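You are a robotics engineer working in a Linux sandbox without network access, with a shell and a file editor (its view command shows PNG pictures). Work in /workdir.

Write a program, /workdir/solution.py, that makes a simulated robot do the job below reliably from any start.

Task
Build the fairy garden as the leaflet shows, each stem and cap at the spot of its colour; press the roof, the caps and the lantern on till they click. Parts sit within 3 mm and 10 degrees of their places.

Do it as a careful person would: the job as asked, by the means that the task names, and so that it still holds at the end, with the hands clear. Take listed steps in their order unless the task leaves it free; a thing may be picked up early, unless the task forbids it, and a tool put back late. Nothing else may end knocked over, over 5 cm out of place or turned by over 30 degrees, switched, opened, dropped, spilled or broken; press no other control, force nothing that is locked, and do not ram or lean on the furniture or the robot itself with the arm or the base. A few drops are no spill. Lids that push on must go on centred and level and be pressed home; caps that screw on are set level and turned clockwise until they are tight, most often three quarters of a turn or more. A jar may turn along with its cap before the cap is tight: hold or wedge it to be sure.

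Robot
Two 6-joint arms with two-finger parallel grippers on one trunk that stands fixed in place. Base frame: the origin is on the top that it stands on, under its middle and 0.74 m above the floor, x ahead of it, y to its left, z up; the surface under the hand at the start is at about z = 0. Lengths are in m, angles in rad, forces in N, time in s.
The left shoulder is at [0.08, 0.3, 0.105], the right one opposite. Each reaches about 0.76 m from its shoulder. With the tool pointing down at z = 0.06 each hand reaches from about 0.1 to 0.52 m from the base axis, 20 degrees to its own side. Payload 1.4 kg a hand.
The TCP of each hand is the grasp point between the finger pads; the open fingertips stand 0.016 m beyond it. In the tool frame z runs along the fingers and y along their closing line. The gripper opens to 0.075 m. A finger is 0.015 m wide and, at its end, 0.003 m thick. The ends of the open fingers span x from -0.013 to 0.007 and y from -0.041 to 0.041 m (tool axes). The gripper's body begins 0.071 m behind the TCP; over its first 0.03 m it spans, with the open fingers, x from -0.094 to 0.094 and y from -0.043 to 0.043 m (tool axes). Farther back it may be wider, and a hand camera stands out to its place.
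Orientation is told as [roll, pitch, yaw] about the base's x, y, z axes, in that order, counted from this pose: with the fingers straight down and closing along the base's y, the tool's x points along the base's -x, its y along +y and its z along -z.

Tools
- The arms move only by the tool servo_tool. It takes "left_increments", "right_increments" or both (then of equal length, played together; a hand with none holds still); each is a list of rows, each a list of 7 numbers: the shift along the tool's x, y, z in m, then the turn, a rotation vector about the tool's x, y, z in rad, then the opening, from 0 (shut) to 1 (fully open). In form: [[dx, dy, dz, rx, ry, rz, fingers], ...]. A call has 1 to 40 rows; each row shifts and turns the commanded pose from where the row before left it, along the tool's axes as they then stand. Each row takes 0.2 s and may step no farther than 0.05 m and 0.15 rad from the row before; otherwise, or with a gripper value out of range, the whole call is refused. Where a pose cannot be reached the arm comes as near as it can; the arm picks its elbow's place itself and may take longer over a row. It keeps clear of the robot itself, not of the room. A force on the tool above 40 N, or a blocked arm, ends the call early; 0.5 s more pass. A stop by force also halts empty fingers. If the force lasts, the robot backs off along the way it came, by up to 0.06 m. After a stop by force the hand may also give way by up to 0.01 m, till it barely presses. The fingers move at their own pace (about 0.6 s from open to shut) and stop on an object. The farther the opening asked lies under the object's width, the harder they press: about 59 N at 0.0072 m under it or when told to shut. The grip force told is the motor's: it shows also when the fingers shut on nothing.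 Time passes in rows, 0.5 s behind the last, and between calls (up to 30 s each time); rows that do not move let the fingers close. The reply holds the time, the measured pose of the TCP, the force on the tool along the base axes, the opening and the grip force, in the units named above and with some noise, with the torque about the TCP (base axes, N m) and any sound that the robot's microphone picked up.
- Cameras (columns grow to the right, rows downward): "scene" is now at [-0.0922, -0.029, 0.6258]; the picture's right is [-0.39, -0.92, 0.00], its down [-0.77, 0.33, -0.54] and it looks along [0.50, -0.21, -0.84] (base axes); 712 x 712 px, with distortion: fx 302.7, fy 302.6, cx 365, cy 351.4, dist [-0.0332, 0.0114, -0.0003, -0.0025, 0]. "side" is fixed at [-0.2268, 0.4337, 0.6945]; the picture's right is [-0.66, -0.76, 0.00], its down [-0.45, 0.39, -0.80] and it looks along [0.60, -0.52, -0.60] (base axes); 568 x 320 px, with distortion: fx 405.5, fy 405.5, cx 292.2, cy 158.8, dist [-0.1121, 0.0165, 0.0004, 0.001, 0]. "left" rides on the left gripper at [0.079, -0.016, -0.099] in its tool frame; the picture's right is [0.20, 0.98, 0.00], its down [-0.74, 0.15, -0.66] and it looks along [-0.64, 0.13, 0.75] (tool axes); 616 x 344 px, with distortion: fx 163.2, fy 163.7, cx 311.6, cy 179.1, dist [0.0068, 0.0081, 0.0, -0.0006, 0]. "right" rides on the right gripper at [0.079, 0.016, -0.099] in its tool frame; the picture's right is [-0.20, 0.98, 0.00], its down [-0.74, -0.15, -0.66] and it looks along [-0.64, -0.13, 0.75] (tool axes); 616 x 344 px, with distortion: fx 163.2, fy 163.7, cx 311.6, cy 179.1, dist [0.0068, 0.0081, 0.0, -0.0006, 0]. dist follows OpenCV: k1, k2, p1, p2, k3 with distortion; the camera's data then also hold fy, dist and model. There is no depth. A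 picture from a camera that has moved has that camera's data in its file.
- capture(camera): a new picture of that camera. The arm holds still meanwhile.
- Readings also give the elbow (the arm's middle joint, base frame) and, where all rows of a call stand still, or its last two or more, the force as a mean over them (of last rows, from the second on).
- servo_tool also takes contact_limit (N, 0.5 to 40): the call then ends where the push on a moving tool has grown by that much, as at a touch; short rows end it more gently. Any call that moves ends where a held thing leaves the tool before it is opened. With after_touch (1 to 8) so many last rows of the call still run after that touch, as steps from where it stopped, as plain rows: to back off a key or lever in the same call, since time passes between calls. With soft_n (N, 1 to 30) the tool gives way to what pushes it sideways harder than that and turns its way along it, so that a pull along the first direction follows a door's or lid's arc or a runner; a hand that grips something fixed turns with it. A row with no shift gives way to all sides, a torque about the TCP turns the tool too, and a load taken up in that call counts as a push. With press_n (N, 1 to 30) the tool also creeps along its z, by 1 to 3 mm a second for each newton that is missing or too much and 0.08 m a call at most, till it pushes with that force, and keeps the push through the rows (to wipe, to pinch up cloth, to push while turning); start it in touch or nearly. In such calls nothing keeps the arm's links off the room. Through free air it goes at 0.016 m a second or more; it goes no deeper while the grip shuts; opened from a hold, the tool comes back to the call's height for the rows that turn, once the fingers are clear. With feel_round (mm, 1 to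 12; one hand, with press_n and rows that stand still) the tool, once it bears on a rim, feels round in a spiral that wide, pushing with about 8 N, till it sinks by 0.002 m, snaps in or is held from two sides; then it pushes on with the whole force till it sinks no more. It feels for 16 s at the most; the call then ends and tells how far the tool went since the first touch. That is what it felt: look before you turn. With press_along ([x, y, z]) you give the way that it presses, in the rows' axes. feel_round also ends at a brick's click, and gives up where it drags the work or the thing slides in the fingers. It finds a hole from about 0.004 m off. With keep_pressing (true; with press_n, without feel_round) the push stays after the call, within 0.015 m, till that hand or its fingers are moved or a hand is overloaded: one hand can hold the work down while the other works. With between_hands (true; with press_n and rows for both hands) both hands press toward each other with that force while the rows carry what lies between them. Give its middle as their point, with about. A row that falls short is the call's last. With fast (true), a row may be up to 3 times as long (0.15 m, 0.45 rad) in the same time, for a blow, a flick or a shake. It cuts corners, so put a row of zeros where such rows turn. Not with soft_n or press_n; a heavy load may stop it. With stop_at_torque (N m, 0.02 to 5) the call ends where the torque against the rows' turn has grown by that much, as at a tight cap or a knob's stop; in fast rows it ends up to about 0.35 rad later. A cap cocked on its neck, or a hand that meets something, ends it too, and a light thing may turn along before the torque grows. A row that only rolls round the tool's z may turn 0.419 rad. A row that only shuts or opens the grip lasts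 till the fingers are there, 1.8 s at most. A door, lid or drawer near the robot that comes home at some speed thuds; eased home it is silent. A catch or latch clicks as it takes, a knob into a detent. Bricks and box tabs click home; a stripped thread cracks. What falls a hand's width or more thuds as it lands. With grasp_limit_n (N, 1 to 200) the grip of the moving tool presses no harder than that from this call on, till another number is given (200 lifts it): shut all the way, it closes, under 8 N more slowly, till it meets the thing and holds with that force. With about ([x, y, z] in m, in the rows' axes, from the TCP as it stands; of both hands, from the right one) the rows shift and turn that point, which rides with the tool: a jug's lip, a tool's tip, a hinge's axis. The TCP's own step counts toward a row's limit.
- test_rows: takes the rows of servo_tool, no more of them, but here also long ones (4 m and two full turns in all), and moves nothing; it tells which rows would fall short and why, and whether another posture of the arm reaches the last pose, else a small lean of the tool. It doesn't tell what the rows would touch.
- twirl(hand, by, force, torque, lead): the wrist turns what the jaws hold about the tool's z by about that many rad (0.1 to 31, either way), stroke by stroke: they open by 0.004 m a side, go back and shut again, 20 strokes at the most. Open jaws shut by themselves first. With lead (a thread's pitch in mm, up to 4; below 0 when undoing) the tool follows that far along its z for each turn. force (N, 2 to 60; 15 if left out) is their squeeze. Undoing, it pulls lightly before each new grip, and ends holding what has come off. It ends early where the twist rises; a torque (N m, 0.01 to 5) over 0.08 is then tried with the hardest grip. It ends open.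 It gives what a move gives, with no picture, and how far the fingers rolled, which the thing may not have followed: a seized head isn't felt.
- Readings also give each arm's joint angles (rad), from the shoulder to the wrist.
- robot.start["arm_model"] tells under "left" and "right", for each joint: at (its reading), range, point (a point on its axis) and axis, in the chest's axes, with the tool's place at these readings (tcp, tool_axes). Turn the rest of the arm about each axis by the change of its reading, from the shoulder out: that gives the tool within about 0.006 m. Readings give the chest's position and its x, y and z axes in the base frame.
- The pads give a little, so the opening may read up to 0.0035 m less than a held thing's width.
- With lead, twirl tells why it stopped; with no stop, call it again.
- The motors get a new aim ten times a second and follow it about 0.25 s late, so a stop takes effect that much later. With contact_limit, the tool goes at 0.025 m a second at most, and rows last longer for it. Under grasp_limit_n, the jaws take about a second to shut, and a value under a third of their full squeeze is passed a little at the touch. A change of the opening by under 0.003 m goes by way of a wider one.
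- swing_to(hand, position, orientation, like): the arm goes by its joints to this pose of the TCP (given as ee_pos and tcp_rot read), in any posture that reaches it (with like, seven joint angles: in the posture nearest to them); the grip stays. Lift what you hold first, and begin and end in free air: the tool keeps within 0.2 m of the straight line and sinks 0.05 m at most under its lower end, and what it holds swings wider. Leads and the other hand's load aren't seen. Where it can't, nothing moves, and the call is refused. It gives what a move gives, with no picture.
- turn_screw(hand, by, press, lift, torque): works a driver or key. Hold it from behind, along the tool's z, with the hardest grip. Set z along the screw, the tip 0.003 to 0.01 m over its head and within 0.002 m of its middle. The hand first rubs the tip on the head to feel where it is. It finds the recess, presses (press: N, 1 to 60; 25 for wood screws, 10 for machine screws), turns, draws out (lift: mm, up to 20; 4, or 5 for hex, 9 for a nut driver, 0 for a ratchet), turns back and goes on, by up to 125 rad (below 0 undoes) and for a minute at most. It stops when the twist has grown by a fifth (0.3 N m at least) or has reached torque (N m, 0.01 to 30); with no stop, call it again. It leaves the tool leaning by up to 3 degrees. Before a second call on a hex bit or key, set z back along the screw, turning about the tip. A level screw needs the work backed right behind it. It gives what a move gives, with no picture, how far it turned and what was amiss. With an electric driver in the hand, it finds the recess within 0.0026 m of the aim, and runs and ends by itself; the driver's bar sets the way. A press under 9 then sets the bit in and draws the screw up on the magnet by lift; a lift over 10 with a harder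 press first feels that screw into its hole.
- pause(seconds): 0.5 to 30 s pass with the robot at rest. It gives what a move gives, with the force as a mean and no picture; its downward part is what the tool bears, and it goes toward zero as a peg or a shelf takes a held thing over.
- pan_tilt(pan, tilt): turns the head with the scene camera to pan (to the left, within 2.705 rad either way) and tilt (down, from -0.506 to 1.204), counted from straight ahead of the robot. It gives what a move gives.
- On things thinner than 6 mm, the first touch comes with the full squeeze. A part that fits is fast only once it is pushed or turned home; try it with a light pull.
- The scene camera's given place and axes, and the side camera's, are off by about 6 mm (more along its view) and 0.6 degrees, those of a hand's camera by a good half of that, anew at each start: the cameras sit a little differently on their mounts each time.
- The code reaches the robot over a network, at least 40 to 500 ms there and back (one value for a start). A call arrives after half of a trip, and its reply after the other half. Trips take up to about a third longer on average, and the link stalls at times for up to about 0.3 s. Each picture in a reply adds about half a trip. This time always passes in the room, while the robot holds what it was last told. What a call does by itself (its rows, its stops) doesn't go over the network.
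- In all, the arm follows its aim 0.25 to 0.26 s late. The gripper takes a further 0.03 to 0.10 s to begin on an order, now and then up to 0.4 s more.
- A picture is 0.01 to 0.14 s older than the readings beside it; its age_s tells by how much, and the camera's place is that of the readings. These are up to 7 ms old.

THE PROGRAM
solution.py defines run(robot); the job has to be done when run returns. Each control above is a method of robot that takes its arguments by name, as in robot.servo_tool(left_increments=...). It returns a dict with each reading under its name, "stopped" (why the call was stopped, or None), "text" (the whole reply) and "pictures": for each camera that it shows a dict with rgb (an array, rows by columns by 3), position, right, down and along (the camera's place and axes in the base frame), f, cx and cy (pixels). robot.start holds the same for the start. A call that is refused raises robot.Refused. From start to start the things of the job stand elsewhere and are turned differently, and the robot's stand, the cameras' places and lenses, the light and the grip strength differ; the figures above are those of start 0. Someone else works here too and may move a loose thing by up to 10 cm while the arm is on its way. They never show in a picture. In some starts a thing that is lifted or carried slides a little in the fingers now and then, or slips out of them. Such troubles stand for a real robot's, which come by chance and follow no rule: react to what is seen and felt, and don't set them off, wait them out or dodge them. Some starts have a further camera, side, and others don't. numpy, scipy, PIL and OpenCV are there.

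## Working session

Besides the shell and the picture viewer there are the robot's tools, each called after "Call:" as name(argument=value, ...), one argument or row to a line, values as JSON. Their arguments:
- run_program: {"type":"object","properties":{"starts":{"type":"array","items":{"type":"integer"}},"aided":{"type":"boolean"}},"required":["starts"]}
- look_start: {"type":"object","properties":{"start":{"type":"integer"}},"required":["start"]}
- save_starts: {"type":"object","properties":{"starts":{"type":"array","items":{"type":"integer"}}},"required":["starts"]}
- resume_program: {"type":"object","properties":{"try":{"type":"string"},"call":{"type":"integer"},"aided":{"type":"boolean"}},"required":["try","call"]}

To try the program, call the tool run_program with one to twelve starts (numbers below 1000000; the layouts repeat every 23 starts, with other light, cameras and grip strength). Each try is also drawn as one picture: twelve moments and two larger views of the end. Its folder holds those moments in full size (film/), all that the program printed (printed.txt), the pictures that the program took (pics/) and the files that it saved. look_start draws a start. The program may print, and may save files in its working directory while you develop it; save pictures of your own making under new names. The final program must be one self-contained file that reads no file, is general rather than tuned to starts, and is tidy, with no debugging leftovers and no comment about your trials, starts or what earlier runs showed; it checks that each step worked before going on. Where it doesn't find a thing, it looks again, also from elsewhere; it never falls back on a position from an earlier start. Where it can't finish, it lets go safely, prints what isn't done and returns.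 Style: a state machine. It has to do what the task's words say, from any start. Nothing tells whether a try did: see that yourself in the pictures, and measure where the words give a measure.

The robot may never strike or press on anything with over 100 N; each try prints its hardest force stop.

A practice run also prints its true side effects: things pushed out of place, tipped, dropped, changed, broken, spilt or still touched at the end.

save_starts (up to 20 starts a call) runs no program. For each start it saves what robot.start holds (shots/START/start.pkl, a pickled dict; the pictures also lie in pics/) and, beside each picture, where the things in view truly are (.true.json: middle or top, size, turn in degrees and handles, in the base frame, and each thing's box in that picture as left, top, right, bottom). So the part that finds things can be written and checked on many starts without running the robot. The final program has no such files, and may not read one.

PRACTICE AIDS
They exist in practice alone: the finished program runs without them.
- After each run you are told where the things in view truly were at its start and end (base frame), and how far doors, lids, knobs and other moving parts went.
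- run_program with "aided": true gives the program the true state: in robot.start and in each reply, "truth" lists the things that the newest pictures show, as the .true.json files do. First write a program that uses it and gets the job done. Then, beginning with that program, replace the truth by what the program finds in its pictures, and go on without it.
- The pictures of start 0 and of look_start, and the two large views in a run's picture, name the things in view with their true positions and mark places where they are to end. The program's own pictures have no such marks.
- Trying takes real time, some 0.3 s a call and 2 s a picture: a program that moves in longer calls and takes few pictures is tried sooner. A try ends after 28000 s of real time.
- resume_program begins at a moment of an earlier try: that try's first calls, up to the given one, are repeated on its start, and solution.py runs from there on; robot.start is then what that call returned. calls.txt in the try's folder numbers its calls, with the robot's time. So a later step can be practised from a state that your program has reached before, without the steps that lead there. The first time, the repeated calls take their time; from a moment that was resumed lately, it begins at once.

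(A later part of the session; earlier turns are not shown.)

```bash
cd /workdir; ls; wc -l src/*.py
```

```text
build.sh
dev
pics
runs
shots
solution.py
src
start0
    99 src/00_head.py
    48 src/10_board.py
   131 src/20_chain.py
   139 src/30_view.py
    11 src/32_paints.py
   154 src/34_shape.py
   109 src/36_kit.py
    97 src/38_parts.py
    35 src/40_findboard.py
    70 src/42_room.py
    94 src/44_search.py
   116 src/46_body.py
   208 src/50_arm.py
   146 src/55_grip.py
   202 src/60_table.py
   568 src/70_job.py
  2227 total
```

```bash
cd /workdir; cat src/60_table.py; cat src/44_search.py
```

```text
# ---------------------------------------------------------------- what is known of the table

class Table:
    """The garden base, the parts and the obstacles round them."""

    def __init__(self):
        self.steps = kit()
        self.parts = sum(self.steps, [])
        self.board = self.rack = None
        self.fixtures, self.clutter = {}, []

    def find_board(self, view):
        """Finds the garden base in a view from the head."""
        board, score = search_board(view, flat(0.3, -0.1, -np.pi / 2), 0.4, np.radians(np.arange(-44, 45, 4)))
        if score > 0.35:
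            self.move_board(board)
        return score > 0.35

    def take_as_crowded(self):
        """All round the garden base counts as taken until it has been looked at; the far left always does."""
        self.clutter = [Solid(shift(0.4), 0.4, 1, 0, 0.045)] + [
            Solid(self.board @ shift(side * 0.7), half, 0.6, 0, top) for side in (-1, 1) for half, top in ((0.55, 0.07), (0.35, 0.12))]
        self.fixtures["far left"] = Solid(shift(0.48, self.board[1, 3] + 0.67) @ LEAFLET_LEAN @ shift(0.1), 0.25, 0.3, 0, 0, -0.2)

    def find_fixtures(self, view, with_leaflet=True):
        wall, leaflet = find_wall(view, self.board), find_leaflet(view, self.board) if with_leaflet else None
        if wall is not None:
            self.fixtures["wall"] = Solid(wall @ shift(y=-0.2), 1, 0.208, 0, 1)
        if leaflet is not None:
            self.fixtures["leaflet"] = Solid(leaflet @ LEAFLET_LEAN @ shift(0.1), 0.205, 0.215, 0, 0.006, -0.2)

    def register(self, view):
        """Sets a view from the head right, by the garden base in it."""
        self.unhide(view)
        board, _ = search_board(view, self.board, 0.04, np.arange(-3, 4) * 0.02)
        T, _, matched, _ = fit_edges(view, inverse(view.pose) @ board, BOARD_EDGES, sigmas(10, 10, 6, 0.6, 0.6, 2), (4, 3, 2, 2), view.free)
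        if matched > 60:
            view.pose = self.board @ inverse(T)
        return view

    def move_board(self, board):
        self.board = levelled(board)
        for part in self.parts:
            if part.seat is not None:
                part.pose = self.board @ part.seat

    def known(self, without=()):
        """The solids of everything that has been recognised."""
        solids = [*ROBOT_BODY, *self.fixtures.values(), Solid(self.board, *BOARD_HALF * MM, 0, LAWN * MM)]
        solids += [] if self.rack is None else [Solid(self.rack, *RACK_HALF, 0, RACK_TOP)]
        return solids + [solid for part in self.parts if part.pose is not None and part not in without
                         for solid in part.solids(part.pose)]

    def sight(self, view, reach=0.0):
        """The garden base's pose as a view shows it, or None; with `reach` it is sought that far round its place."""
        self.unhide(view)
        board = self.board
        if reach:
            board, _ = search_board(view, board, reach, np.arange(-3, 3.1) * reach)
        T, spread, matched, shown = fit_edges(view, inverse(view.pose) @ board, BOARD_EDGES,
                                              sigmas(10, 10, 10, 3, 3, 3) if reach else sigmas(3, 3, 1.5, 0.4, 0.4, 1),
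                                              (8, 8, 4, 2, 2) if reach else (5, 2, 2), view.free)
        return view.pose @ T if matched > max(60, 0.6 * shown) and np.trace(spread[:3, :3]) < MM ** 2 else None

    def unhide(self, view, part=None):
        """Marks in a view what all the parts but one hide."""
        view.hide([apply(each.pose, each.cloud) for each in self.parts if each.pose is not None and each is not part] + POST)

    @staticmethod
    def worth(view, part, T):
        """How well a view shows a part at T, from 0 to about 1."""
        points = apply(inverse(view.pose) @ T, part.cloud)
        away = norm(points.mean(0))
        shown = (sample(view.depth, view.pixels(points)) > points[:, 2].clip(0.03)).mean()
        return shown ** 2 * view.focal[0] / 800 / max(away, 0.2) * np.sqrt(view.pose[2, 3] / away)

    @staticmethod
    def floor(T):
        """The height under which a part that stands at T is hidden in a slot."""
        foot = T[2, 3] * (tilt_of(T) < 0.1)
        return RACK_TOP if 0.003 < foot < 0.009 else LAWN * MM if 0.009 < foot < 0.017 else -1.0

    def slot(self, T):
        """The rack's slot in which a part at T stands, or None."""
        if self.rack is None or self.floor(T) != RACK_TOP:
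            return None
        slot = min((self.rack @ each for each in RACK_SLOTS), key=lambda each: norm(each[:3, 3] - T[:3, 3]))
        return slot if slot[:3, 0] @ T[:3, 0] > 0 else slot @ flat(0, 0, np.pi)

    def match(self, part, views, T):
        """Fits a part that rests about at T to the views that show it best: its pose and how well it fits."""
        views = sorted(views, key=lambda view: self.worth(view, part, T))[-3:]
        slot = self.slot(T)
        T = T if slot is None else slot
        rest = inverse(levelled(T @ shift(*part.middle))) @ T
        spread = sigmas(10, 10, 0.5, 0, 0, 12 * (part.flat_sided or 0.1 < tilt_of(T) < 3)) if slot is None else sigmas(0.3, 0.6, 0, 0, 0, 0.2)
        for slacks in ((5, 3, 2, 1) if part.radius > 0.025 or tilt_of(T) > 0.1 else (3, 2, 1), (1, 1, 0)):
            fitted, quality = fit_shape(views, part.shape, T, spread_about(inverse(rest), spread), slacks, slot, self.floor(T))
            T = levelled(fitted @ inverse(rest)) @ rest
            if quality < 0.05:
                break
        return T, quality / part.usual_fit

    def match_turn(self, part, views, T):
        """Turns a part that is round but for its windows till they are where the views show them."""
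        span = {"upper storey": 60, "lantern": 30}.get(part.name, 180)
        poses = [T @ flat(0, 0, turn) for turn in np.radians(np.arange(-span, span, 6))]
        costs = [sum(np.subtract(*compare(view, part.shape, each, 0)[2:]) for view in views) for each in poses]
        return fit_shape(views, part.shape, poses[np.argmin(costs)], sigmas(1, 1, 0, 0, 0, 5), (1, 0, 0))[0]

    def match_rack(self, views):
        """Fits the rack to the views; what stands in it goes along, or is lost with it."""
        for slacks in ((5, 5, 3, 2), (2, 1, 1, 0)):
            for view in views:
                self.unhide(view)
            T, quality = fit_shape(views, RACK, self.rack, sigmas(5, 5, 0, 0, 0, 3), slacks)
            racked = [part for part in self.parts if part.pose is not None and self.slot(part.pose) is not None]
            for part in racked:
                part.pose = T @ inverse(self.rack) @ part.pose
            self.rack = T
        LOG("rack", quality=quality, T=T)  #dev
        if quality < 0.15:
            self.rack = None
            for part in racked:
                part.lose()

    def review(self, view, wanted):
        """Brings a loose part and those round it up to date. Returns whether all of them are still there."""
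        place, known = wanted.pose[:3, 3], [part for part in self.parts if part.pose is not None]
        if self.slot(wanted.pose) is not None:
            self.match_rack([view])
        for part in known:
            if part.pose is not None and part.seat is None and norm(part.pose[:3, 3] - place) < 0.13:
                self.unhide(view, part)
                if self.worth(view, part, part.pose) > (0.15 if part is wanted else 0.4):
                    T, quality = self.match(part, [view], part.pose)
                    if quality < 0.55:
                        T, quality = max([(T, quality)] + [self.match(part, [view], shift(*side) @ part.pose) for side in 0.007 * circle(6)],
                                         key=lambda each: each[1])
                    LOG("review", name=part.name, quality=quality, old=part.pose, T=T, worth=self.worth(view, part, part.pose))  #dev
                    if quality > 0.55:
                        part.pose = T
                    elif quality < 0.3:
                        part.lose()
        return all(part.pose is not None for part in known)

    def guesses(self, search, part, areas, count):
        """Poses worth trying for a part; one that has been lost may have fallen over, or onto the lawn."""
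        guesses, lost = [], part.last_place is not None
        if part.racked and self.rack is not None:
            guesses = [self.rack @ slot for slot in RACK_SLOTS]
        for angle in part.rests if lost else [] if guesses else [0]:
            rest, round_from_above = part.tipped(angle), not part.flat_sided and not 0 < abs(angle) < 3
            yaws = np.radians([-90] if round_from_above else np.arange(-90, 270 if angle else 90, 30))
            sides = np.r_[[(0, 0)], 0.006 * circle(4)][:5 if count > 1 and round_from_above else 1]
            for ground, allowed in areas[:1 + lost]:
                places = search.candidates(part.paints, apply(rest, part.cloud), ground, allowed, count * (1 if lost else 3))
                guesses += [flat(*place[:2] + side, yaw, ground) @ rest for place in places for yaw in yaws for side in sides]
        return guesses

    def find_parts(self, views, reach=None):
        """Seeks the parts whose places aren't known, the surest first; with `reach`, only that far from their last places."""
        for view in views:
            self.unhide(view)
        search = Search(views, self.board)
        if self.rack is None:
            self.rack = search.rack()
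            if self.rack is not None:
                self.match_rack(sorted(views, key=lambda view: self.worth(view, self.parts[0], self.rack))[-3:])
        trays = [solid for solid in search.strangers(search.clear_of(self.known(), 0.016)) if solid.half[:2].min() > 0.06]
        lawn = ~search.clear_of([Solid(self.board, *BOARD_HALF * MM, 0, 1)], 0)
        for least, count in ((0.8, 1), (0.65, 2), (0.5, 4)):
            for view in views:
                self.unhide(view)
            search.weigh()
            bare, found = search.clear_of(self.known() + trays[:len(trays) * (least > 0.5)], 0.006), []
            for part in {part.name: part for part in self.parts if part.pose is None}.values():
                near = reach is None or part.last_place is not None and norm(search.places - part.last_place) < reach
                for guess in self.guesses(search, part, [(0, bare & near), (LAWN * MM, lawn & near)], count):
                    found.append((*self.match(part, views, guess), part.name))
            for T, quality, name in sorted(found, key=lambda each: -each[1]):
                part = next((part for part in self.parts if part.name == name and part.pose is None), None)
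                if part and quality > least and all(norm(apply(other.pose, other.middle) - apply(T, part.middle)) > 0.02
                                                    for other in self.parts if other.pose is not None):
                    part.pose = T
                    self.clutter = [solid for solid in self.clutter if solid.distance(T[:3, 3] + 0.005 * UP) > 0.005]
                    LOG("found", name=name, quality=quality, T=T)  #dev
        if reach is None:
            self.clutter = search.strangers(search.clear_of(self.known(), 0.016) & search.clear_of(KEPT_CLEAR, 0.06))

    def free_spots(self, part):
        """Places on the table with room round them, the roomiest first."""
        x, y = np.mgrid[0.14:0.5:0.02, -0.34:0.35:0.02].reshape(2, -1)
        places, spots = np.c_[x, y + self.board[1, 3], 0.005 + 0 * x], []
        room = np.min([solid.distance(places) for solid in self.known([part]) + self.clutter], 0) - part.radius
        ease = np.where(room > 0.015, np.minimum(room, 0.05) - 0.2 * abs(x - 0.33), -np.inf)
        while np.isfinite(ease.max()):
            spots.append(places[ease.argmax(), :2])
            ease[norm(places[:, :2] - spots[-1]) < 0.07] = -np.inf
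        return spots


# ---------------------------------------------------------------- searching the table

LEVELS = 40
COLOURS = (np.indices([LEVELS] * 3).reshape(3, -1).T + 0.5) * 1.3 / LEVELS


def likeness(paint, darkest=0.6, brightest=1.15):
    """How well each of the COLOURS passes for a paint, lit more or less."""
    paint = np.array(paint)
    light = np.clip(COLOURS @ paint / (paint @ paint), darkest, brightest)[:, None]
    tint = unit((paint - paint.mean() + 1e-6) @ CONTRAST)
    gap = (COLOURS - light * paint) @ CONTRAST
    along = gap @ tint
    return 1 / (1 + (along / (0.035 + 0.25 * np.ptp(paint))) ** 2 + ((gap ** 2).sum(1) - along ** 2) / (0.035 + 0.08 * np.ptp(paint)) ** 2) ** 2


TABLE_LIKENESS = likeness((1, 1, 1), 0.45, 1.3)


class Search:
    """The colours that several views show at a grid of places over the table."""

    CELL = 0.004
    HEIGHTS = np.array([0.004, 0.010, 0.016, 0.024, 0.034, 0.046, 0.07, 0.1])

    def __init__(self, views, board):
        self.xs, self.ys = np.arange(0.0, 0.68, self.CELL), board[1, 3] + np.arange(-0.46, 0.56, self.CELL)
        self.places = np.stack(np.broadcast_arrays(self.xs[:, None], self.ys, 0.0), -1)
        self.views, self.pixels, self.colours = views, [], []
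        for view in views:
            points = apply(inverse(view.pose), self.places + self.HEIGHTS[:, None, None, None] * UP)
            self.pixels.append(np.float32(np.where(points[..., 2:] > 0.02, view.pixels(points), -9)))
            index = np.uint16(np.clip([sample(view.rgb * (LEVELS / 1.3), pixels) for pixels in self.pixels[-1]], 0, LEVELS - 1))
            self.colours.append((index[..., 0] * LEVELS + index[..., 1]) * LEVELS + index[..., 2])
        self.colours = np.array(self.colours)
        self.weigh()

    def weigh(self):
        """Lets each view count where it is near, looks down steeply and shows no known thing."""
        weights = []
        for view, layers in zip(self.views, self.pixels):
            away = norm(self.places - view.pose[:3, 3])
            free = np.array([sample(view.free, pixels) for pixels in layers]) > 0.99
            weights.append(free * np.float32(view.pose[2, 3] / away / (1 + (away / view.focal[0] / 0.002) ** 4)))
        self.weights = np.array(weights)

    def share(self, values):
        """The mean, over the views, of a value that is given for each colour."""
        return (np.float32(values)[self.colours] * self.weights).sum(0) / (self.weights.sum(0) + 0.05)

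    def painted(self, paints):
        own = np.max([likeness(PAINTS[paint]) for paint in paints], 0)
        return self.share(own / (own + TABLE_LIKENESS + 0.04))

    def clear_of(self, solids, gap):
        points = self.places.reshape(1, -1, 3) + UP * 0.01
        return np.all([solid.distance(points) > gap for solid in solids], 0).reshape(self.places.shape[:2])

    def candidates(self, paints, cloud, ground, allowed, count):
        """The places where a thing of these paints, and of the cloud's size, stands out most over some ground."""
        heights = self.HEIGHTS - ground
        share = self.painted(paints)[(heights > 0) & (heights < max(cloud[:, 2].max() - 0.002, 0.005))].mean(0)
        size = np.ptp(cloud[:, :2], axis=0).mean() / 2 / self.CELL
        score = (blur(share, 0.6 * size) - 0.7 * blur(share, 1.3 * size + 2)) * allowed
        peaks = np.argwhere((score == ndimage.maximum_filter(score, int(size) * 2 + 3)) & (score > 0.06))
        return [self.places[tuple(peak)] for peak in sorted(peaks, key=lambda peak: -score[tuple(peak)])[:count]]

    def rack(self):
        """About the wooden rack's pose, or None."""
        wood = self.painted(["rack"])[1]
        offsets = np.pad(np.indices((53, 53)).transpose(1, 2, 0) - 26, ((0, 0), (0, 0), (0, 1))) * self.CELL
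        best = 0.15, None
        for yaw in np.radians(np.arange(-180, 0, 3)):
            outside = Solid(flat(0, 0, yaw), *RACK_HALF, 0, 1, -1).distance(offsets)
            inner, outer = np.clip(0.5 - outside / self.CELL, 0, 1), np.clip(4 - outside / self.CELL, 0, 1)
            scores = cv2.filter2D(wood, -1, inner / inner.sum() - (outer - inner) / (outer - inner).sum())
            if scores.max() > best[0]:
                best = scores.max(), flat(*self.places.reshape(-1, 3)[scores.argmax(), :2], yaw)
        return best[1]

    def strangers(self, allowed):
        """Solids round whatever else stands on the table."""
        filled = (self.share(np.minimum(3 * TABLE_LIKENESS, 1)) < 0.2) & ((self.weights > 0.02).sum(0) > 1) & allowed
        solids = []
        for layer, top in zip(np.logical_and.accumulate(filled), [*self.HEIGHTS[1:], 0.12]):
            layer = cv2.morphologyEx(np.uint8(layer), cv2.MORPH_OPEN, np.ones((3, 3)))
            for outline in cv2.findContours(layer.T.copy(), cv2.RETR_EXTERNAL, cv2.CHAIN_APPROX_SIMPLE)[0]:
                middle, size, degrees = cv2.minAreaRect(outline)
                T = flat(*self.places[0, 0, :2] + np.array(middle) * self.CELL, np.radians(degrees))
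                solids.append(Solid(T, *(np.array(size) + 1) * self.CELL / 2, 0, top))
        return solids
```

```bash
cd /workdir; cat src/70_job.py | head -300
```

```text
# ---------------------------------------------------------------- the job

HOVER = 0.0035
MOST_MISSES = 22
MOST_ATTEMPTS = 9


class Job:
    """The state machine: each state is a method that returns the next one."""

    def __init__(self, robot):
        self.robot = robot
        self.table = Table()
        self.arms = [Arm(robot, "right"), Arm(robot, "left")]
        self.views, self.scene, self.surveyed, self.setbacks = [], None, False, 0
        self.part = self.grip = self.spot = self.held = self.mouth = self.board = None

    # ------------------------------------------------------------ moving

    def solids(self, arm, without=()):
        other, = (each for each in self.arms if each is not arm)
        middles, radii = other.body.balls(other.q, other.opening)
        return self.table.known(without) + self.table.clutter + [
            Solid(shift(*middle), 0, 0, radius, radius, -radius) for middle, radius in zip(middles[0], radii + 0.015) if radius > 0.033]

    def travel(self, arm, goal):
        """Takes the arm, with what it holds, to a posture, high over all that stands about."""
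        load, without = None, []
        if self.held is not None:
            points = apply(self.held, self.part.cloud)
            points = points[np.unique((points / 0.012).round(), axis=0, return_index=True)[1]]
            load, without = np.c_[points, np.full(len(points), 0.004)], [self.part]
        solids = self.solids(arm, without) + [Solid(shift(), 2, 2, 0, HEADROOM - 0.012)]
        way = None
        if arm.chain.margin(goal) > 0.025:
            way = arm.body.route(arm.q, goal, solids, max(arm.opening, arm.grip), load, 0.014 if arm.calibrated else 0.025)
        if way is None:
            raise Trouble("no free way")
        path = []
        for a, b in zip([arm.q] + way, way):
            path += path[-1:] + arm.sweep(a, b)
        arm.follow(path)

    def tuck(self, arm, swings=np.arange(-1.1, 0.5, 0.1)):
        """Folds an arm and swings it to the first of these angles where it has room."""
        postures = np.array([(swing, -0.5, 1.95, 1.35, np.pi / 2, 0) for swing in swings])
        self.travel(arm, postures[arm.body.room(postures, self.solids(arm), FULL_OPENING, enough=0.03).round(3).argmax()])

    def go_down(self, berth, tool, above=0.0):
        """Lowers the hand along a berth's way."""
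        arm = self.arm
        middle = shift(z=berth.lift) @ tool
        arm.follow(arm.line(middle))
        arm.settle(middle, leeway(np.clip(berth.room / MM / 2, 1, 3), 5, 2, 2), rounds=2)
        arm.follow(arm.line(shift(z=above) @ tool, 0.006))

    def go_up(self, berth):
        arm = self.arm
        low = arm.tool(arm.q)
        clear, middle, high = shift(z=0.009) @ low, shift(z=berth.lift) @ low, berth.way(low)[2]
        path = arm.line(clear, 0.004) + arm.line(middle, 0.008, clear)
        arm.follow(path + (list(np.linspace(path[-1], high, 5)[1:]) if arm.chain.margin(high) > 0 else []))

    # ------------------------------------------------------------ looking

    def overview(self, picture=None):
        """A view from the head, with what the arms hide marked in it."""
        view = View(picture or self.robot.capture(camera="scene")["pictures"]["scene"])
        for arm in self.arms:
            middles, radii = arm.body.balls(arm.q, arm.opening)
            middles, radii = np.r_[middles[0], arm.chain.points[:2]], np.r_[radii, 0.05, 0.055]
            for middle, radius in zip(apply(inverse(view.pose), middles), radii + 0.01):
                cv2.circle(view.bare, np.int32(view.pixels(middle)), int(view.focal[0] * radius / max(middle[2], 0.1)), 0.1, -1)
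        view.hide([])
        return view

    def postures(self, arm, places):
        """Free postures with the fingers at these places, turned at random."""
        turns = arm.body.random.uniform((-0.3, -0.7, -1.7), (0.3, 0.25, 1.7), (len(places), 3))
        swings = np.arctan2(places[:, 1] - arm.chain.foot[1], places[:, 0] - arm.chain.foot[0])
        q = arm.solve(np.array([flat(*place[:2], swing, place[2]) @ tool_pose(0, roll, pitch) @ flat(0, 0, spin)
                                for place, swing, (roll, pitch, spin) in zip(places, swings, turns)]))
        q = q[arm.chain.margin(q) > 0.06]
        return q[arm.body.room(q, self.solids(arm), FULL_OPENING) > 0.025]

    def best_views(self, cells, count):
        """Postures from which the hand camera sees these places well."""
        arm = self.arm
        places = arm.body.random.choice(cells, 1200) + arm.body.random.uniform((-0.15, -0.15, 0.1), (0.1, 0.15, 0.2), (1200, 3))
        q = self.postures(arm, places)
        points = carry(inverse(arm.chain.camera(q)), cells)
        values = sample(arm.lens.free, arm.lens.pixels(points)) * np.clip((0.45 - norm(points)) / 0.2, 0, 1)
        eyes, need, chosen = arm.chain.camera(q)[:, :3, 3], np.ones(len(cells)), []
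        for _ in range(count):
            chosen.append((values @ need).argmax())
            need *= 1 - 0.7 * values[chosen[-1]]
            values *= np.minimum(norm(eyes - eyes[chosen[-1]]) / 0.1, 1)[:, None]
        return sorted(q[chosen], key=lambda posture: posture[0])

    def look(self, posture, learn=False):
        """Takes a picture from a posture; with `learn`, it improves the arm's calibration."""
        arm, table = self.arm, self.table
        arm.grip = FULL_OPENING
        self.travel(arm, posture)
        view = arm.picture()
        board = table.sight(view, 0.04) if learn else None
        if board is None and not arm.calibrated:
            board = table.sight(view, 0.12)
        if board is not None:
            seen, spell = inverse(board) @ view.pose, arm.sightings[-1][3] if arm.sightings else 0
            if arm.sightings and norm(between(table.board, board)[:2]) > 0.012 + 0.03 / len(arm.sightings):
                spell += 1
                table.move_board(board)
            arm.sightings.append((view.q, view.lag, seen, spell))
            arm.chain.calibrate(arm.sightings, table.board)
            arm.hand = inverse(arm.chain.mount @ step(arm.chain.errors[21:]))
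            board = levelled(arm.chain.camera(view.q, view.lag) @ inverse(seen))
            if self.surveyed:
                arm.chain.frame = table.board @ inverse(board) @ arm.chain.frame
            else:
                table.board = board
            view.pose = arm.chain.camera(view.q, view.lag)
        return view

    def look_round(self, learn=False):
        """Views of the whole table round the garden base."""
        board = self.table.board
        x, y = np.mgrid[0.08:0.6:0.03, -0.38:0.39:0.03].reshape(2, -1)
        cells = np.c_[x, y + board[1, 3], 0 * x]
        cells = cells[(abs(apply(inverse(board), cells)[:, :2]) > BOARD_HALF * MM).any(1)]
        return [self.look(posture, learn) for posture in self.best_views(cells, 7)]

    def sight_board(self):
        """A new view; notes the garden base as it lies to the hand just now."""
        table, view = self.table, self.arm.picture()
        if self.held is not None:
            self.part.pose = view.pose @ self.arm.hand @ self.held
        board = table.sight(view)
        if board is None:
            board = table.sight(view, 0.12)
            if board is not None:
                table.move_board(board)
                board = table.sight(view)
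        LOG("sight", board=board, old=table.board)  #dev
        if board is None:
            raise Trouble("the garden base is out of sight")
        table.move_board(board)
        self.board = board
        return view

    def fit_held(self, view, spread, slacks=(2, 1, 1, 0, 0, 0)):
        """The held part's pose in the fingers as a view shows it, if it may be off by `spread`, and how well it fits."""
        part, tool = self.part, view.pose @ self.arm.hand
        self.table.unhide(view, part)
        T, quality = fit_shape([view], part.shape, tool @ self.held, spread_about(self.grip.pinch, spread), slacks,
                               floor=self.table.floor(tool @ self.held))
        LOG("measure", name=part.name, quality=quality / part.usual_fit, old=tool @ self.held, T=T, tool=tool, pinch=self.grip.pinch, loose=len(slacks) > 6)  #dev
        return inverse(tool) @ T, quality / part.usual_fit

    def in_hand(self):
        """How unsure a part's pose in the fingers is: the pads square it and set it in their middle."""
        return sigmas(1.8, 0.3, 0.9, 0.2, 0.1, 2 if self.part.period == 360 and not self.part.flat_sided else 0.05)

    def check_held(self, view):
        """Measures the held part again, and makes sure that it hasn't slid or tipped far in the fingers."""
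        near, quality = self.fit_held(view, self.in_hand())
        far, best = self.fit_held(view, sigmas(5, 0.3, 5, 0.2, 15, 0.05), (5, 4, 3, 3, 2, 2, 1, 1, 0, 0))
        slide = between(near @ self.grip.pinch, far @ self.grip.pinch)
        self.held = near
        if best > 1.1 * quality + 0.05 and (norm(slide[:3]) > 0.004 or norm(slide[3:]) > 0.08):
            self.held = far
            raise Trouble("it has slid in the fingers")

    def sits(self, part, view):
        """Whether a view shows a part in its place in the garden."""
        self.table.unhide(view, part)
        seat = self.board @ part.seat
        T, quality = fit_shape([view], part.shape, seat, sigmas(3, 3, 0, 0.3, 0.3, 3 * bool(part.period)),
                               (2, 1, 1, 0, 0), floor=self.table.floor(part.pose))
        LOG("verify", name=part.name, quality=quality / part.usual_fit, T=T, old=seat, clicked=self.arm.clicked, worth=self.table.worth(view, part, seat), pinch=self.grip and self.grip.pinch)  #dev
        return quality > 0.35 * part.usual_fit and norm(between(seat, T)[:3]) < 0.005

    def missing(self, parts, count):
        """Looks at seated parts from several sides; returns those that no good view shows in their places."""
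        table, verdicts = self.table, {part: [] for part in parts}
        for posture in self.best_views(np.array([apply(part.pose, part.middle) for part in parts]), count):
            self.travel(self.arm, posture)
            try:
                view = self.sight_board()
            except Trouble:
                continue
            for part in parts:
                table.unhide(view, part)
                if table.worth(view, part, part.pose) > 0.3:
                    verdicts[part].append(self.sits(part, view))
        return [part for part in parts if len(verdicts[part]) > 1 and not any(verdicts[part])]

    # ------------------------------------------------------------ planning

    def best_grip(self, part, start, goal, rolls, costs=0.0, without=(), slant=0.0):
        """The best grip of either arm that takes a part from a pose to a goal, or None."""
        best = None
        for arm in self.arms:
            solids = self.solids(arm, [part, *without]) if arm is self.arm else self.table.known([part, *without]) + self.table.clutter
            for grip in find_grips(arm, part, start, goal, rolls, costs + np.zeros(len(rolls)), solids, slant):
                grip.score -= 4 * (not arm.calibrated) + (arm is not self.arm) + 6 * sum(grip.likeness(old) for old in part.failures if old)
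                if best is None or grip.score > best.score:
                    best = grip
        return best

    def last_grip(self, part, start):
        """The best grip that takes a part from a pose to its place in the garden, or None."""
        return self.best_grip(part, start, self.table.board @ part.goal, part.rolls)

    def stopover(self, part, without=()):
        """A free spot where a part is easier to take, stood up if it has fallen, and the grip that takes it there."""
        tilt, best = tilt_of(part.pose), (-np.inf, None, None)
        angles = [0] if part.stands() else np.r_[np.linspace(0, 0.75 * part.brink, 4), part.rests[(0 < part.rests) & (part.rests < tilt - 0.1)]]
        turns = [(turn, angle) for turn in np.radians(ALL_ROUND) for angle in np.union1d(angles, np.negative(angles))]
        rolls = np.array([flat(0, 0, turn) @ part.tipped(angle) for turn, angle in turns])
        costs = [3 * abs(wrap(turn, np.radians(part.period or 15))) + 20 * abs(angle) for turn, angle in turns]
        for slant in (0, 0.25, -0.25, 0.45, -0.45):
            for number, place in enumerate(self.table.free_spots(part)[:8]):
                spot = flat(*place, yaw_of(self.table.board))
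                grip = self.best_grip(part, part.pose, spot, rolls, costs, without, slant)
                onward = grip and self.last_grip(part, levelled(spot @ grip.roll))
                if onward or grip and not part.stands():
                    best = max(best, (grip.score + (onward.score if onward else -20), spot, grip), key=lambda each: each[0])
                if best[0] > -20 - 5 * number:
                    return best[1:]
        return best[1:]

    def goal(self, board):
        """The pose to which the part is being brought."""
        return (board @ self.part.goal if self.spot is None else self.spot) @ self.grip.roll

    # ------------------------------------------------------------ states

    def find_room(self):
        table, view = self.table, self.overview(self.robot.start["pictures"]["scene"])
        for pan in (-0.5, 0.0, -1.0, 0.6):
            if table.find_board(view):
                break
            self.robot.pan_tilt(pan=pan, tilt=1.0)
            view = self.overview()
        if table.board is None:
            return self.report
        table.take_as_crowded()
        table.find_fixtures(view, with_leaflet=False)
        self.tuck(self.arms[1], [-1.0])
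        self.tuck(self.arm)
        self.scene = self.overview()
        table.find_board(self.scene)
        table.find_fixtures(self.scene)
        return self.calibrate

    def calibrate(self):
        arm = self.arm
        extent = np.array([0.22, 0.11, 0.05] if self.surveyed else [0.12, 0.07, 0.035])
        places = arm.body.random.uniform(-extent, extent, (int(10000 * extent[0]), 3)) + (0.095 + extent[2]) * UP
        q = self.postures(arm, apply(self.table.board, places))
        cameras = inverse(arm.chain.camera(q)) @ self.table.board
        points = carry(cameras, BOARD_EDGES[0][::9])
        shown = (sample(arm.lens.free, arm.lens.pixels(points)) * (norm(points) < 0.35)).mean(1)
        chosen, q = [q[shown.argmax()]], q[shown >= max(np.median(shown), 0.6 * shown.max())]
        for _ in range(6):
            chosen.append(q[norm((q[:, None] - chosen) * [1, 1, 1, 1, 1, 0.5]).min(1).argmax()])
        self.views = [self.look(posture, learn=True) for posture in chosen[:1] + sorted(chosen[1:], key=lambda each: each[5])]
        if len(arm.sightings) < 5:
            raise Trouble("the garden base is out of sight")
        arm.calibrated = True
        return self.choose if self.surveyed else self.survey

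    def survey(self):
        arm, table = self.arm, self.table
        table.find_fixtures(table.register(self.scene))
        self.views += self.look_round(learn=True)
        for view in self.views:
            view.pose = arm.chain.camera(view.q, view.lag)
        overviews = [table.register(view) for view in (self.scene, self.overview())]
        table.find_fixtures(overviews[0])
        table.find_fixtures(overviews[1], with_leaflet=False)
        table.find_parts(self.views + overviews)
        self.views, self.scene, self.surveyed = [], None, True
        return self.choose

    def choose(self):
        for parts in self.table.steps:
            waiting = [part for part in parts if part.seat is None and len(part.failures) + part.moves < MOST_ATTEMPTS
                       and (part.after is None or part.after.seat is not None)]
            if waiting:
                self.part, self.grip, self.setbacks = min(waiting, key=lambda part: len(part.failures)), None, 0
                return self.seek if self.part.pose is None else self.plan
        self.part = self.grip = None
        return self.inspect

    def seek(self):
```

```bash
cd /workdir; cat src/70_job.py | tail -n +301
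```

```text
        table = self.table
        places = [part.last_place for part in table.parts if part.pose is None and part.last_place is not None]
        if places:
            ring = np.pad(np.r_[0.04 * circle(6), 0.1 * circle(12)], ((0, 0), (0, 1)))
            views = [self.look(posture) for posture in self.best_views(np.concatenate([ring + place for place in places]), 3)]
            table.find_parts(views + [table.register(self.overview())], 0.16)
        if self.part.pose is None:
            views = self.look_round()
            self.tuck(self.arm)
            table.find_parts(views + [table.register(self.overview())])
        if self.part.pose is None:
            self.part.moves += 2
            raise Trouble("not found")
        return self.plan

    def plan(self):
        part = self.part
        self.spot, self.grip = None, self.last_grip(part, part.pose) if part.stands() or part.racked else None
        if self.grip is None:
            self.spot, self.grip = self.stopover(part)
        return self.make_room if self.grip is None else self.get_ready

    def make_room(self):
        """Moves the nearest loose part away, if it is such parts that keep the fingers off."""
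        part = self.part
        away = {other: norm(other.pose[:3, 3] - part.pose[:3, 3]) - other.radius for other in self.table.parts
                if other is not part and other.pose is not None and other.seat is None}
        near = sorted((other for other in away if away[other] < 0.11), key=away.get)
        if part.failures and self.stopover(part, near)[1]:
            for other in near:
                self.spot, self.grip = self.stopover(other)
                if self.grip:
                    self.part, part.moves = other, part.moves + 1
                    return self.get_ready
        raise Trouble("no way to grip it")

    def get_ready(self):
        LOG("grip", name=self.part.name, score=self.grip.score, hold=self.grip.hold, side=self.grip.arm.side, spot=self.spot, rooms=(self.grip.pick.room, self.grip.place.room), roll=self.grip.roll, start=self.part.pose)  #dev
        if self.grip.arm is not self.arm:
            self.tuck(self.arm)
            self.arm = self.grip.arm
        return self.approach if self.arm.calibrated else self.calibrate

    def approach(self):
        part, table, grip, arm = self.part, self.table, self.grip, self.arm
        arm.grip = grip.pick.opening
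        self.travel(arm, grip.pick.way(part.pose @ grip.onset)[2])
        before, view = part.pose, arm.picture()
        if not table.review(view, part):
            part.moves += 0.5
            return self.seek if part.moves < MOST_ATTEMPTS else self.choose
        if part.period and not part.flat_sided and part.stands():
            table.unhide(view, part)
            part.pose = table.match_turn(part, [view], part.pose)
        LOG("above", name=part.name, T=part.pose, old=before)  #dev
        change = between(before, part.pose)
        if norm(change[:3]) > 0.008 or norm(change[3:]) > 0.15:
            part.moves += 0.5
            return self.plan if part.moves < MOST_ATTEMPTS else self.choose
        return self.grasp

    def grasp(self):
        part, grip, arm = self.part, self.grip, self.arm
        tool = part.pose @ grip.onset
        self.go_down(grip.pick, tool, 0.001)
        if arm.settle(tool, leeway(1.2, 1, 0.7, 1.2), PAD, 5) > 3:
            raise Trouble("the fingers don't get round it")
        arm.set_grip(0)
        LOG("grasp", name=part.name, old=tool, tool=arm.tool(), opening=arm.opening)  #dev
        if not -0.006 < arm.opening - grip.width < 0.004 or arm.opening < 0.001:
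            raise Trouble("not gripped")
        view = arm.picture()
        tool, pinch = view.pose @ arm.hand, part.pose @ grip.pinch
        squared = between(pinch, tool @ inverse(grip.hold) @ grip.pinch) * [0, 1, 0, 1, 0, part.flat_sided or part.period == 60]
        self.held = inverse(tool) @ pinch @ step(squared) @ inverse(grip.pinch)
        self.held, _ = self.fit_held(view, self.in_hand())
        self.go_up(grip.pick)
        return self.carry

    def carry(self):
        part, grip, arm = self.part, self.grip, self.arm
        self.travel(arm, grip.place.way(self.goal(self.table.board) @ inverse(self.held))[2])
        if self.spot is not None:
            return self.set_down
        before, view = self.table.board, self.sight_board()
        if norm(between(before, self.board)[:2]) > 0.012:
            return self.carry
        self.check_held(view)
        self.mouth, arm.clicked = Mouth(part, unit(part.pose[:3, 3] - view.pose[:3, 3]) @ self.board[:3, :3]), False
        self.go_down(grip.place, self.goal(self.board) @ inverse(self.held), part.lead + HOVER + 0.001)
        return self.align

    def hover(self, rounds):
        """Holds the part so that the shoulder will lower it onto the likeliest place of its peg, ring or slot."""
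        part, arm, foot = self.part, self.arm, self.held[:3, 3]
        way, turn = arm.arc(foot)
        slant = np.eye(6)
        slant[:2, 2] = way[:2]
        weights = leeway(0.55 * part.play / MM, 1.5, 1, 0.5 if part.flat_sided else 2) @ slant
        touching = arm.line(self.goal(self.board @ shift(*self.mouth.aim + part.lead * UP)) @ inverse(self.held))[-1]
        return arm.settle(arm.tool(touching - HOVER * turn), weights, foot, rounds)

    def offset(self):
        """Where the held part seems to be from its goal, in the garden base's axes."""
        return (inverse(self.board @ self.part.goal) @ self.arm.tool() @ self.held)[:3, 3]

    def height(self):
        """How far the held part is over its goal."""
        return self.offset()[2] - self.mouth.aim[2]

    def align(self):
        self.hover(2)
        view = self.sight_board()
        if self.mouth.misses == 0:
            self.held, _ = self.fit_held(view, self.in_hand() / 100)
        left = self.hover(4)
        LOG("align", left=left)  #dev
        return self.probe

    def probe(self):
        part, arm, foot = self.part, self.arm, self.held[:3, 3]
        depth = np.clip(7 / (arm.chain.STIFFNESS @ arm.arc(foot)[1] ** 2), 0.004, 0.0065)
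        landing = self.offset() + (self.height() - part.lead) * arm.arc(foot)[0] @ self.board[:3, :3]  #dev
        for _ in range(2):
            arm.dip(max(self.height() - part.lead, 0) + depth, foot)
            sunk = part.lead - self.height()
            LOG("probe", name=part.name, sunk=sunk, n=self.mouth.misses, landing=landing, at=self.offset(), force=arm.force, aim=self.mouth.aim, part=inverse(self.board) @ arm.tool() @ self.held, pinch=self.grip.pinch)  #dev
            if sunk > 0.0045 or arm.clicked:
                return self.press
            if sunk < 0.0015:
                break
        self.sight_board()
        chance = self.mouth.touched(self.offset(), False)
        LOG("touch", at=self.offset(), chance=chance, lead=part.lead)  #dev
        if chance > 0.35:
            return self.press
        self.mouth.aim_anew()
        return self.back_off

    def back_off(self):
        arm = self.arm
        lift = self.part.lead + HOVER + 0.001 - self.height()
        arm.follow(arm.rise(lift, 0.004) if lift > 0.008 else [arm.q - lift * arm.arc(self.held[:3, 3])[1]])
        if self.mouth.misses >= MOST_MISSES:
            raise Trouble("it doesn't go in")
        return self.align

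    def press(self):
        part, arm = self.part, self.arm
        if self.height() > 0.0015 and not arm.clicked:
            arm.follow(arm.line(shift(z=-self.height()) @ arm.tool(arm.q), 0.003))
        for force in (7, 12, 18, 25) if part.clicks else (5, 10):
            if arm.clicked or force > 12 and self.height() > 0.003 or force == 10 and self.height() < 0.0005:
                break
            arm.push(force, self.held[:3, 3])
            LOG("press", name=part.name, asked=force, force=arm.force, at=self.offset(), clicked=arm.clicked)  #dev
        arm.relax()
        if arm.clicked:
            return self.release
        self.held, _ = self.fit_held(self.sight_board(), self.in_hand() / 4)
        chance = self.mouth.touched(self.offset(), True)
        LOG("seated", at=self.offset(), chance=chance)  #dev
        if chance > 0.75 and not part.clicks:
            return self.release
        self.mouth.aim_anew(aside=0.1 < chance < 0.75)
        return self.back_off

    def set_down(self):
        arm, tool = self.arm, self.goal(self.table.board) @ inverse(self.held)
        self.go_down(self.grip.place, tool, HOVER)
        arm.settle(shift(z=HOVER) @ tool, leeway(4, 2, 1, 4), PAD)
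        arm.dip(arm.tool()[2, 3] - tool[2, 3] + 0.003, PAD)
        return self.release

    def release(self):
        part, table, arm = self.part, self.table, self.arm
        if self.spot is None:
            part.pose, part.seat = self.goal(table.board), part.goal @ self.grip.roll
        else:
            part.pose, part.moves = levelled(arm.tool() @ self.held), part.moves + 0.5
            if tilt_of(self.grip.roll) > 0.1:
                part.lose()
        self.held = None
        arm.set_grip(self.grip.place.opening)
        self.go_up(self.grip.place)
        return self.verify if self.spot is None else self.choose

    def verify(self):
        if not self.sits(self.part, self.sight_board()) and self.missing([self.part], 3):
            self.part.lose()
            raise Trouble("it isn't in its place")
        return self.choose

    def recover(self):
        """After a trouble: lifts the hand out, and goes on by what it still holds."""
        part, arm = self.part, self.arm
        if self.held is not None:
            arm.set_grip(0)
            if arm.opening < 0.001:
                part.pose, self.held = arm.tool() @ self.held, None
                part.lose()
        if self.held is None and arm.grip == 0:
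            arm.set_grip(min(arm.opening + 0.012, FULL_OPENING))
        lowest = apply(arm.tool(), FINGERTIPS if self.held is None else apply(self.held, part.cloud))[:, 2].min()
        arm.follow(arm.rise(max(HEADROOM - lowest, 0.015), 0.008))
        return self.find_room if not self.surveyed else self.choose if self.held is None else self.put_aside

    def put_aside(self):
        part, grip, solids = self.part, self.grip, self.solids(self.arm, [self.part])
        turns = np.radians(ALL_ROUND)
        for place in self.table.free_spots(part)[self.setbacks - 1:]:
            spots = np.array([flat(*place, yaw_of(self.table.board) + turn) for turn in turns])
            reach = Reach(self.arm, spots @ grip.roll @ inverse(self.held), grip.width, grip.place.lift, 0, solids)
            best = np.argmax(reach.score - abs(wrap(turns)))
            if np.isfinite(reach.score[best]):
                self.spot, grip.place = spots[best], reach.berth(best)
                return self.carry
        return self.let_go

    def let_go(self):
        """The last resort: lowers the held part on the spot till it bears on something, and opens the fingers."""
        part, arm = self.part, self.arm
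        for _ in range(40):
            before = arm.tool()[2, 3]
            arm.dip(0.006, PAD)
            if before - arm.tool()[2, 3] < 0.003:
                break
        part.pose, self.held = arm.tool() @ self.held, None
        part.lose()
        return self.recover

    def inspect(self):
        self.arm.grip = FULL_OPENING
        seated = [part for part in self.table.parts if part.seat is not None]
        gone = self.missing(seated, 4) if seated and not self.setbacks else []
        for part in gone:
            part.lose()
            part.failures.append(None)
        return self.choose if gone else self.finish

    def finish(self):
        self.tuck(self.arm)
        return self.report

    def report(self):
        left = [part.name for part in self.table.parts if part.seat is None]
        print("not done: " + ", ".join(left) if left else "the garden is built")

    def after_trouble(self, trouble):
        """The state that follows one that has failed."""
        LOG("trouble", text=str(trouble))  #dev
        print(f"{self.part.name if self.part else 'garden'}: {trouble}")
        self.setbacks += 1
        if self.part:
            self.part.failures.append(self.grip)
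        return self.report if self.setbacks > 7 else self.let_go if self.setbacks > 4 and self.held is not None else self.recover


def run(robot):
    job = Job(robot)
    state = job.find_room
    while state:
        LOG("state", state=state.__name__, name=job.part and job.part.name)  #dev
        try:
            state = state()
        except (Trouble, robot.Refused, ValueError) as trouble:
            if isinstance(trouble, ValueError): import traceback; print(traceback.format_exc()[-400:])  #dev
            state = job.after_trouble(trouble)
```

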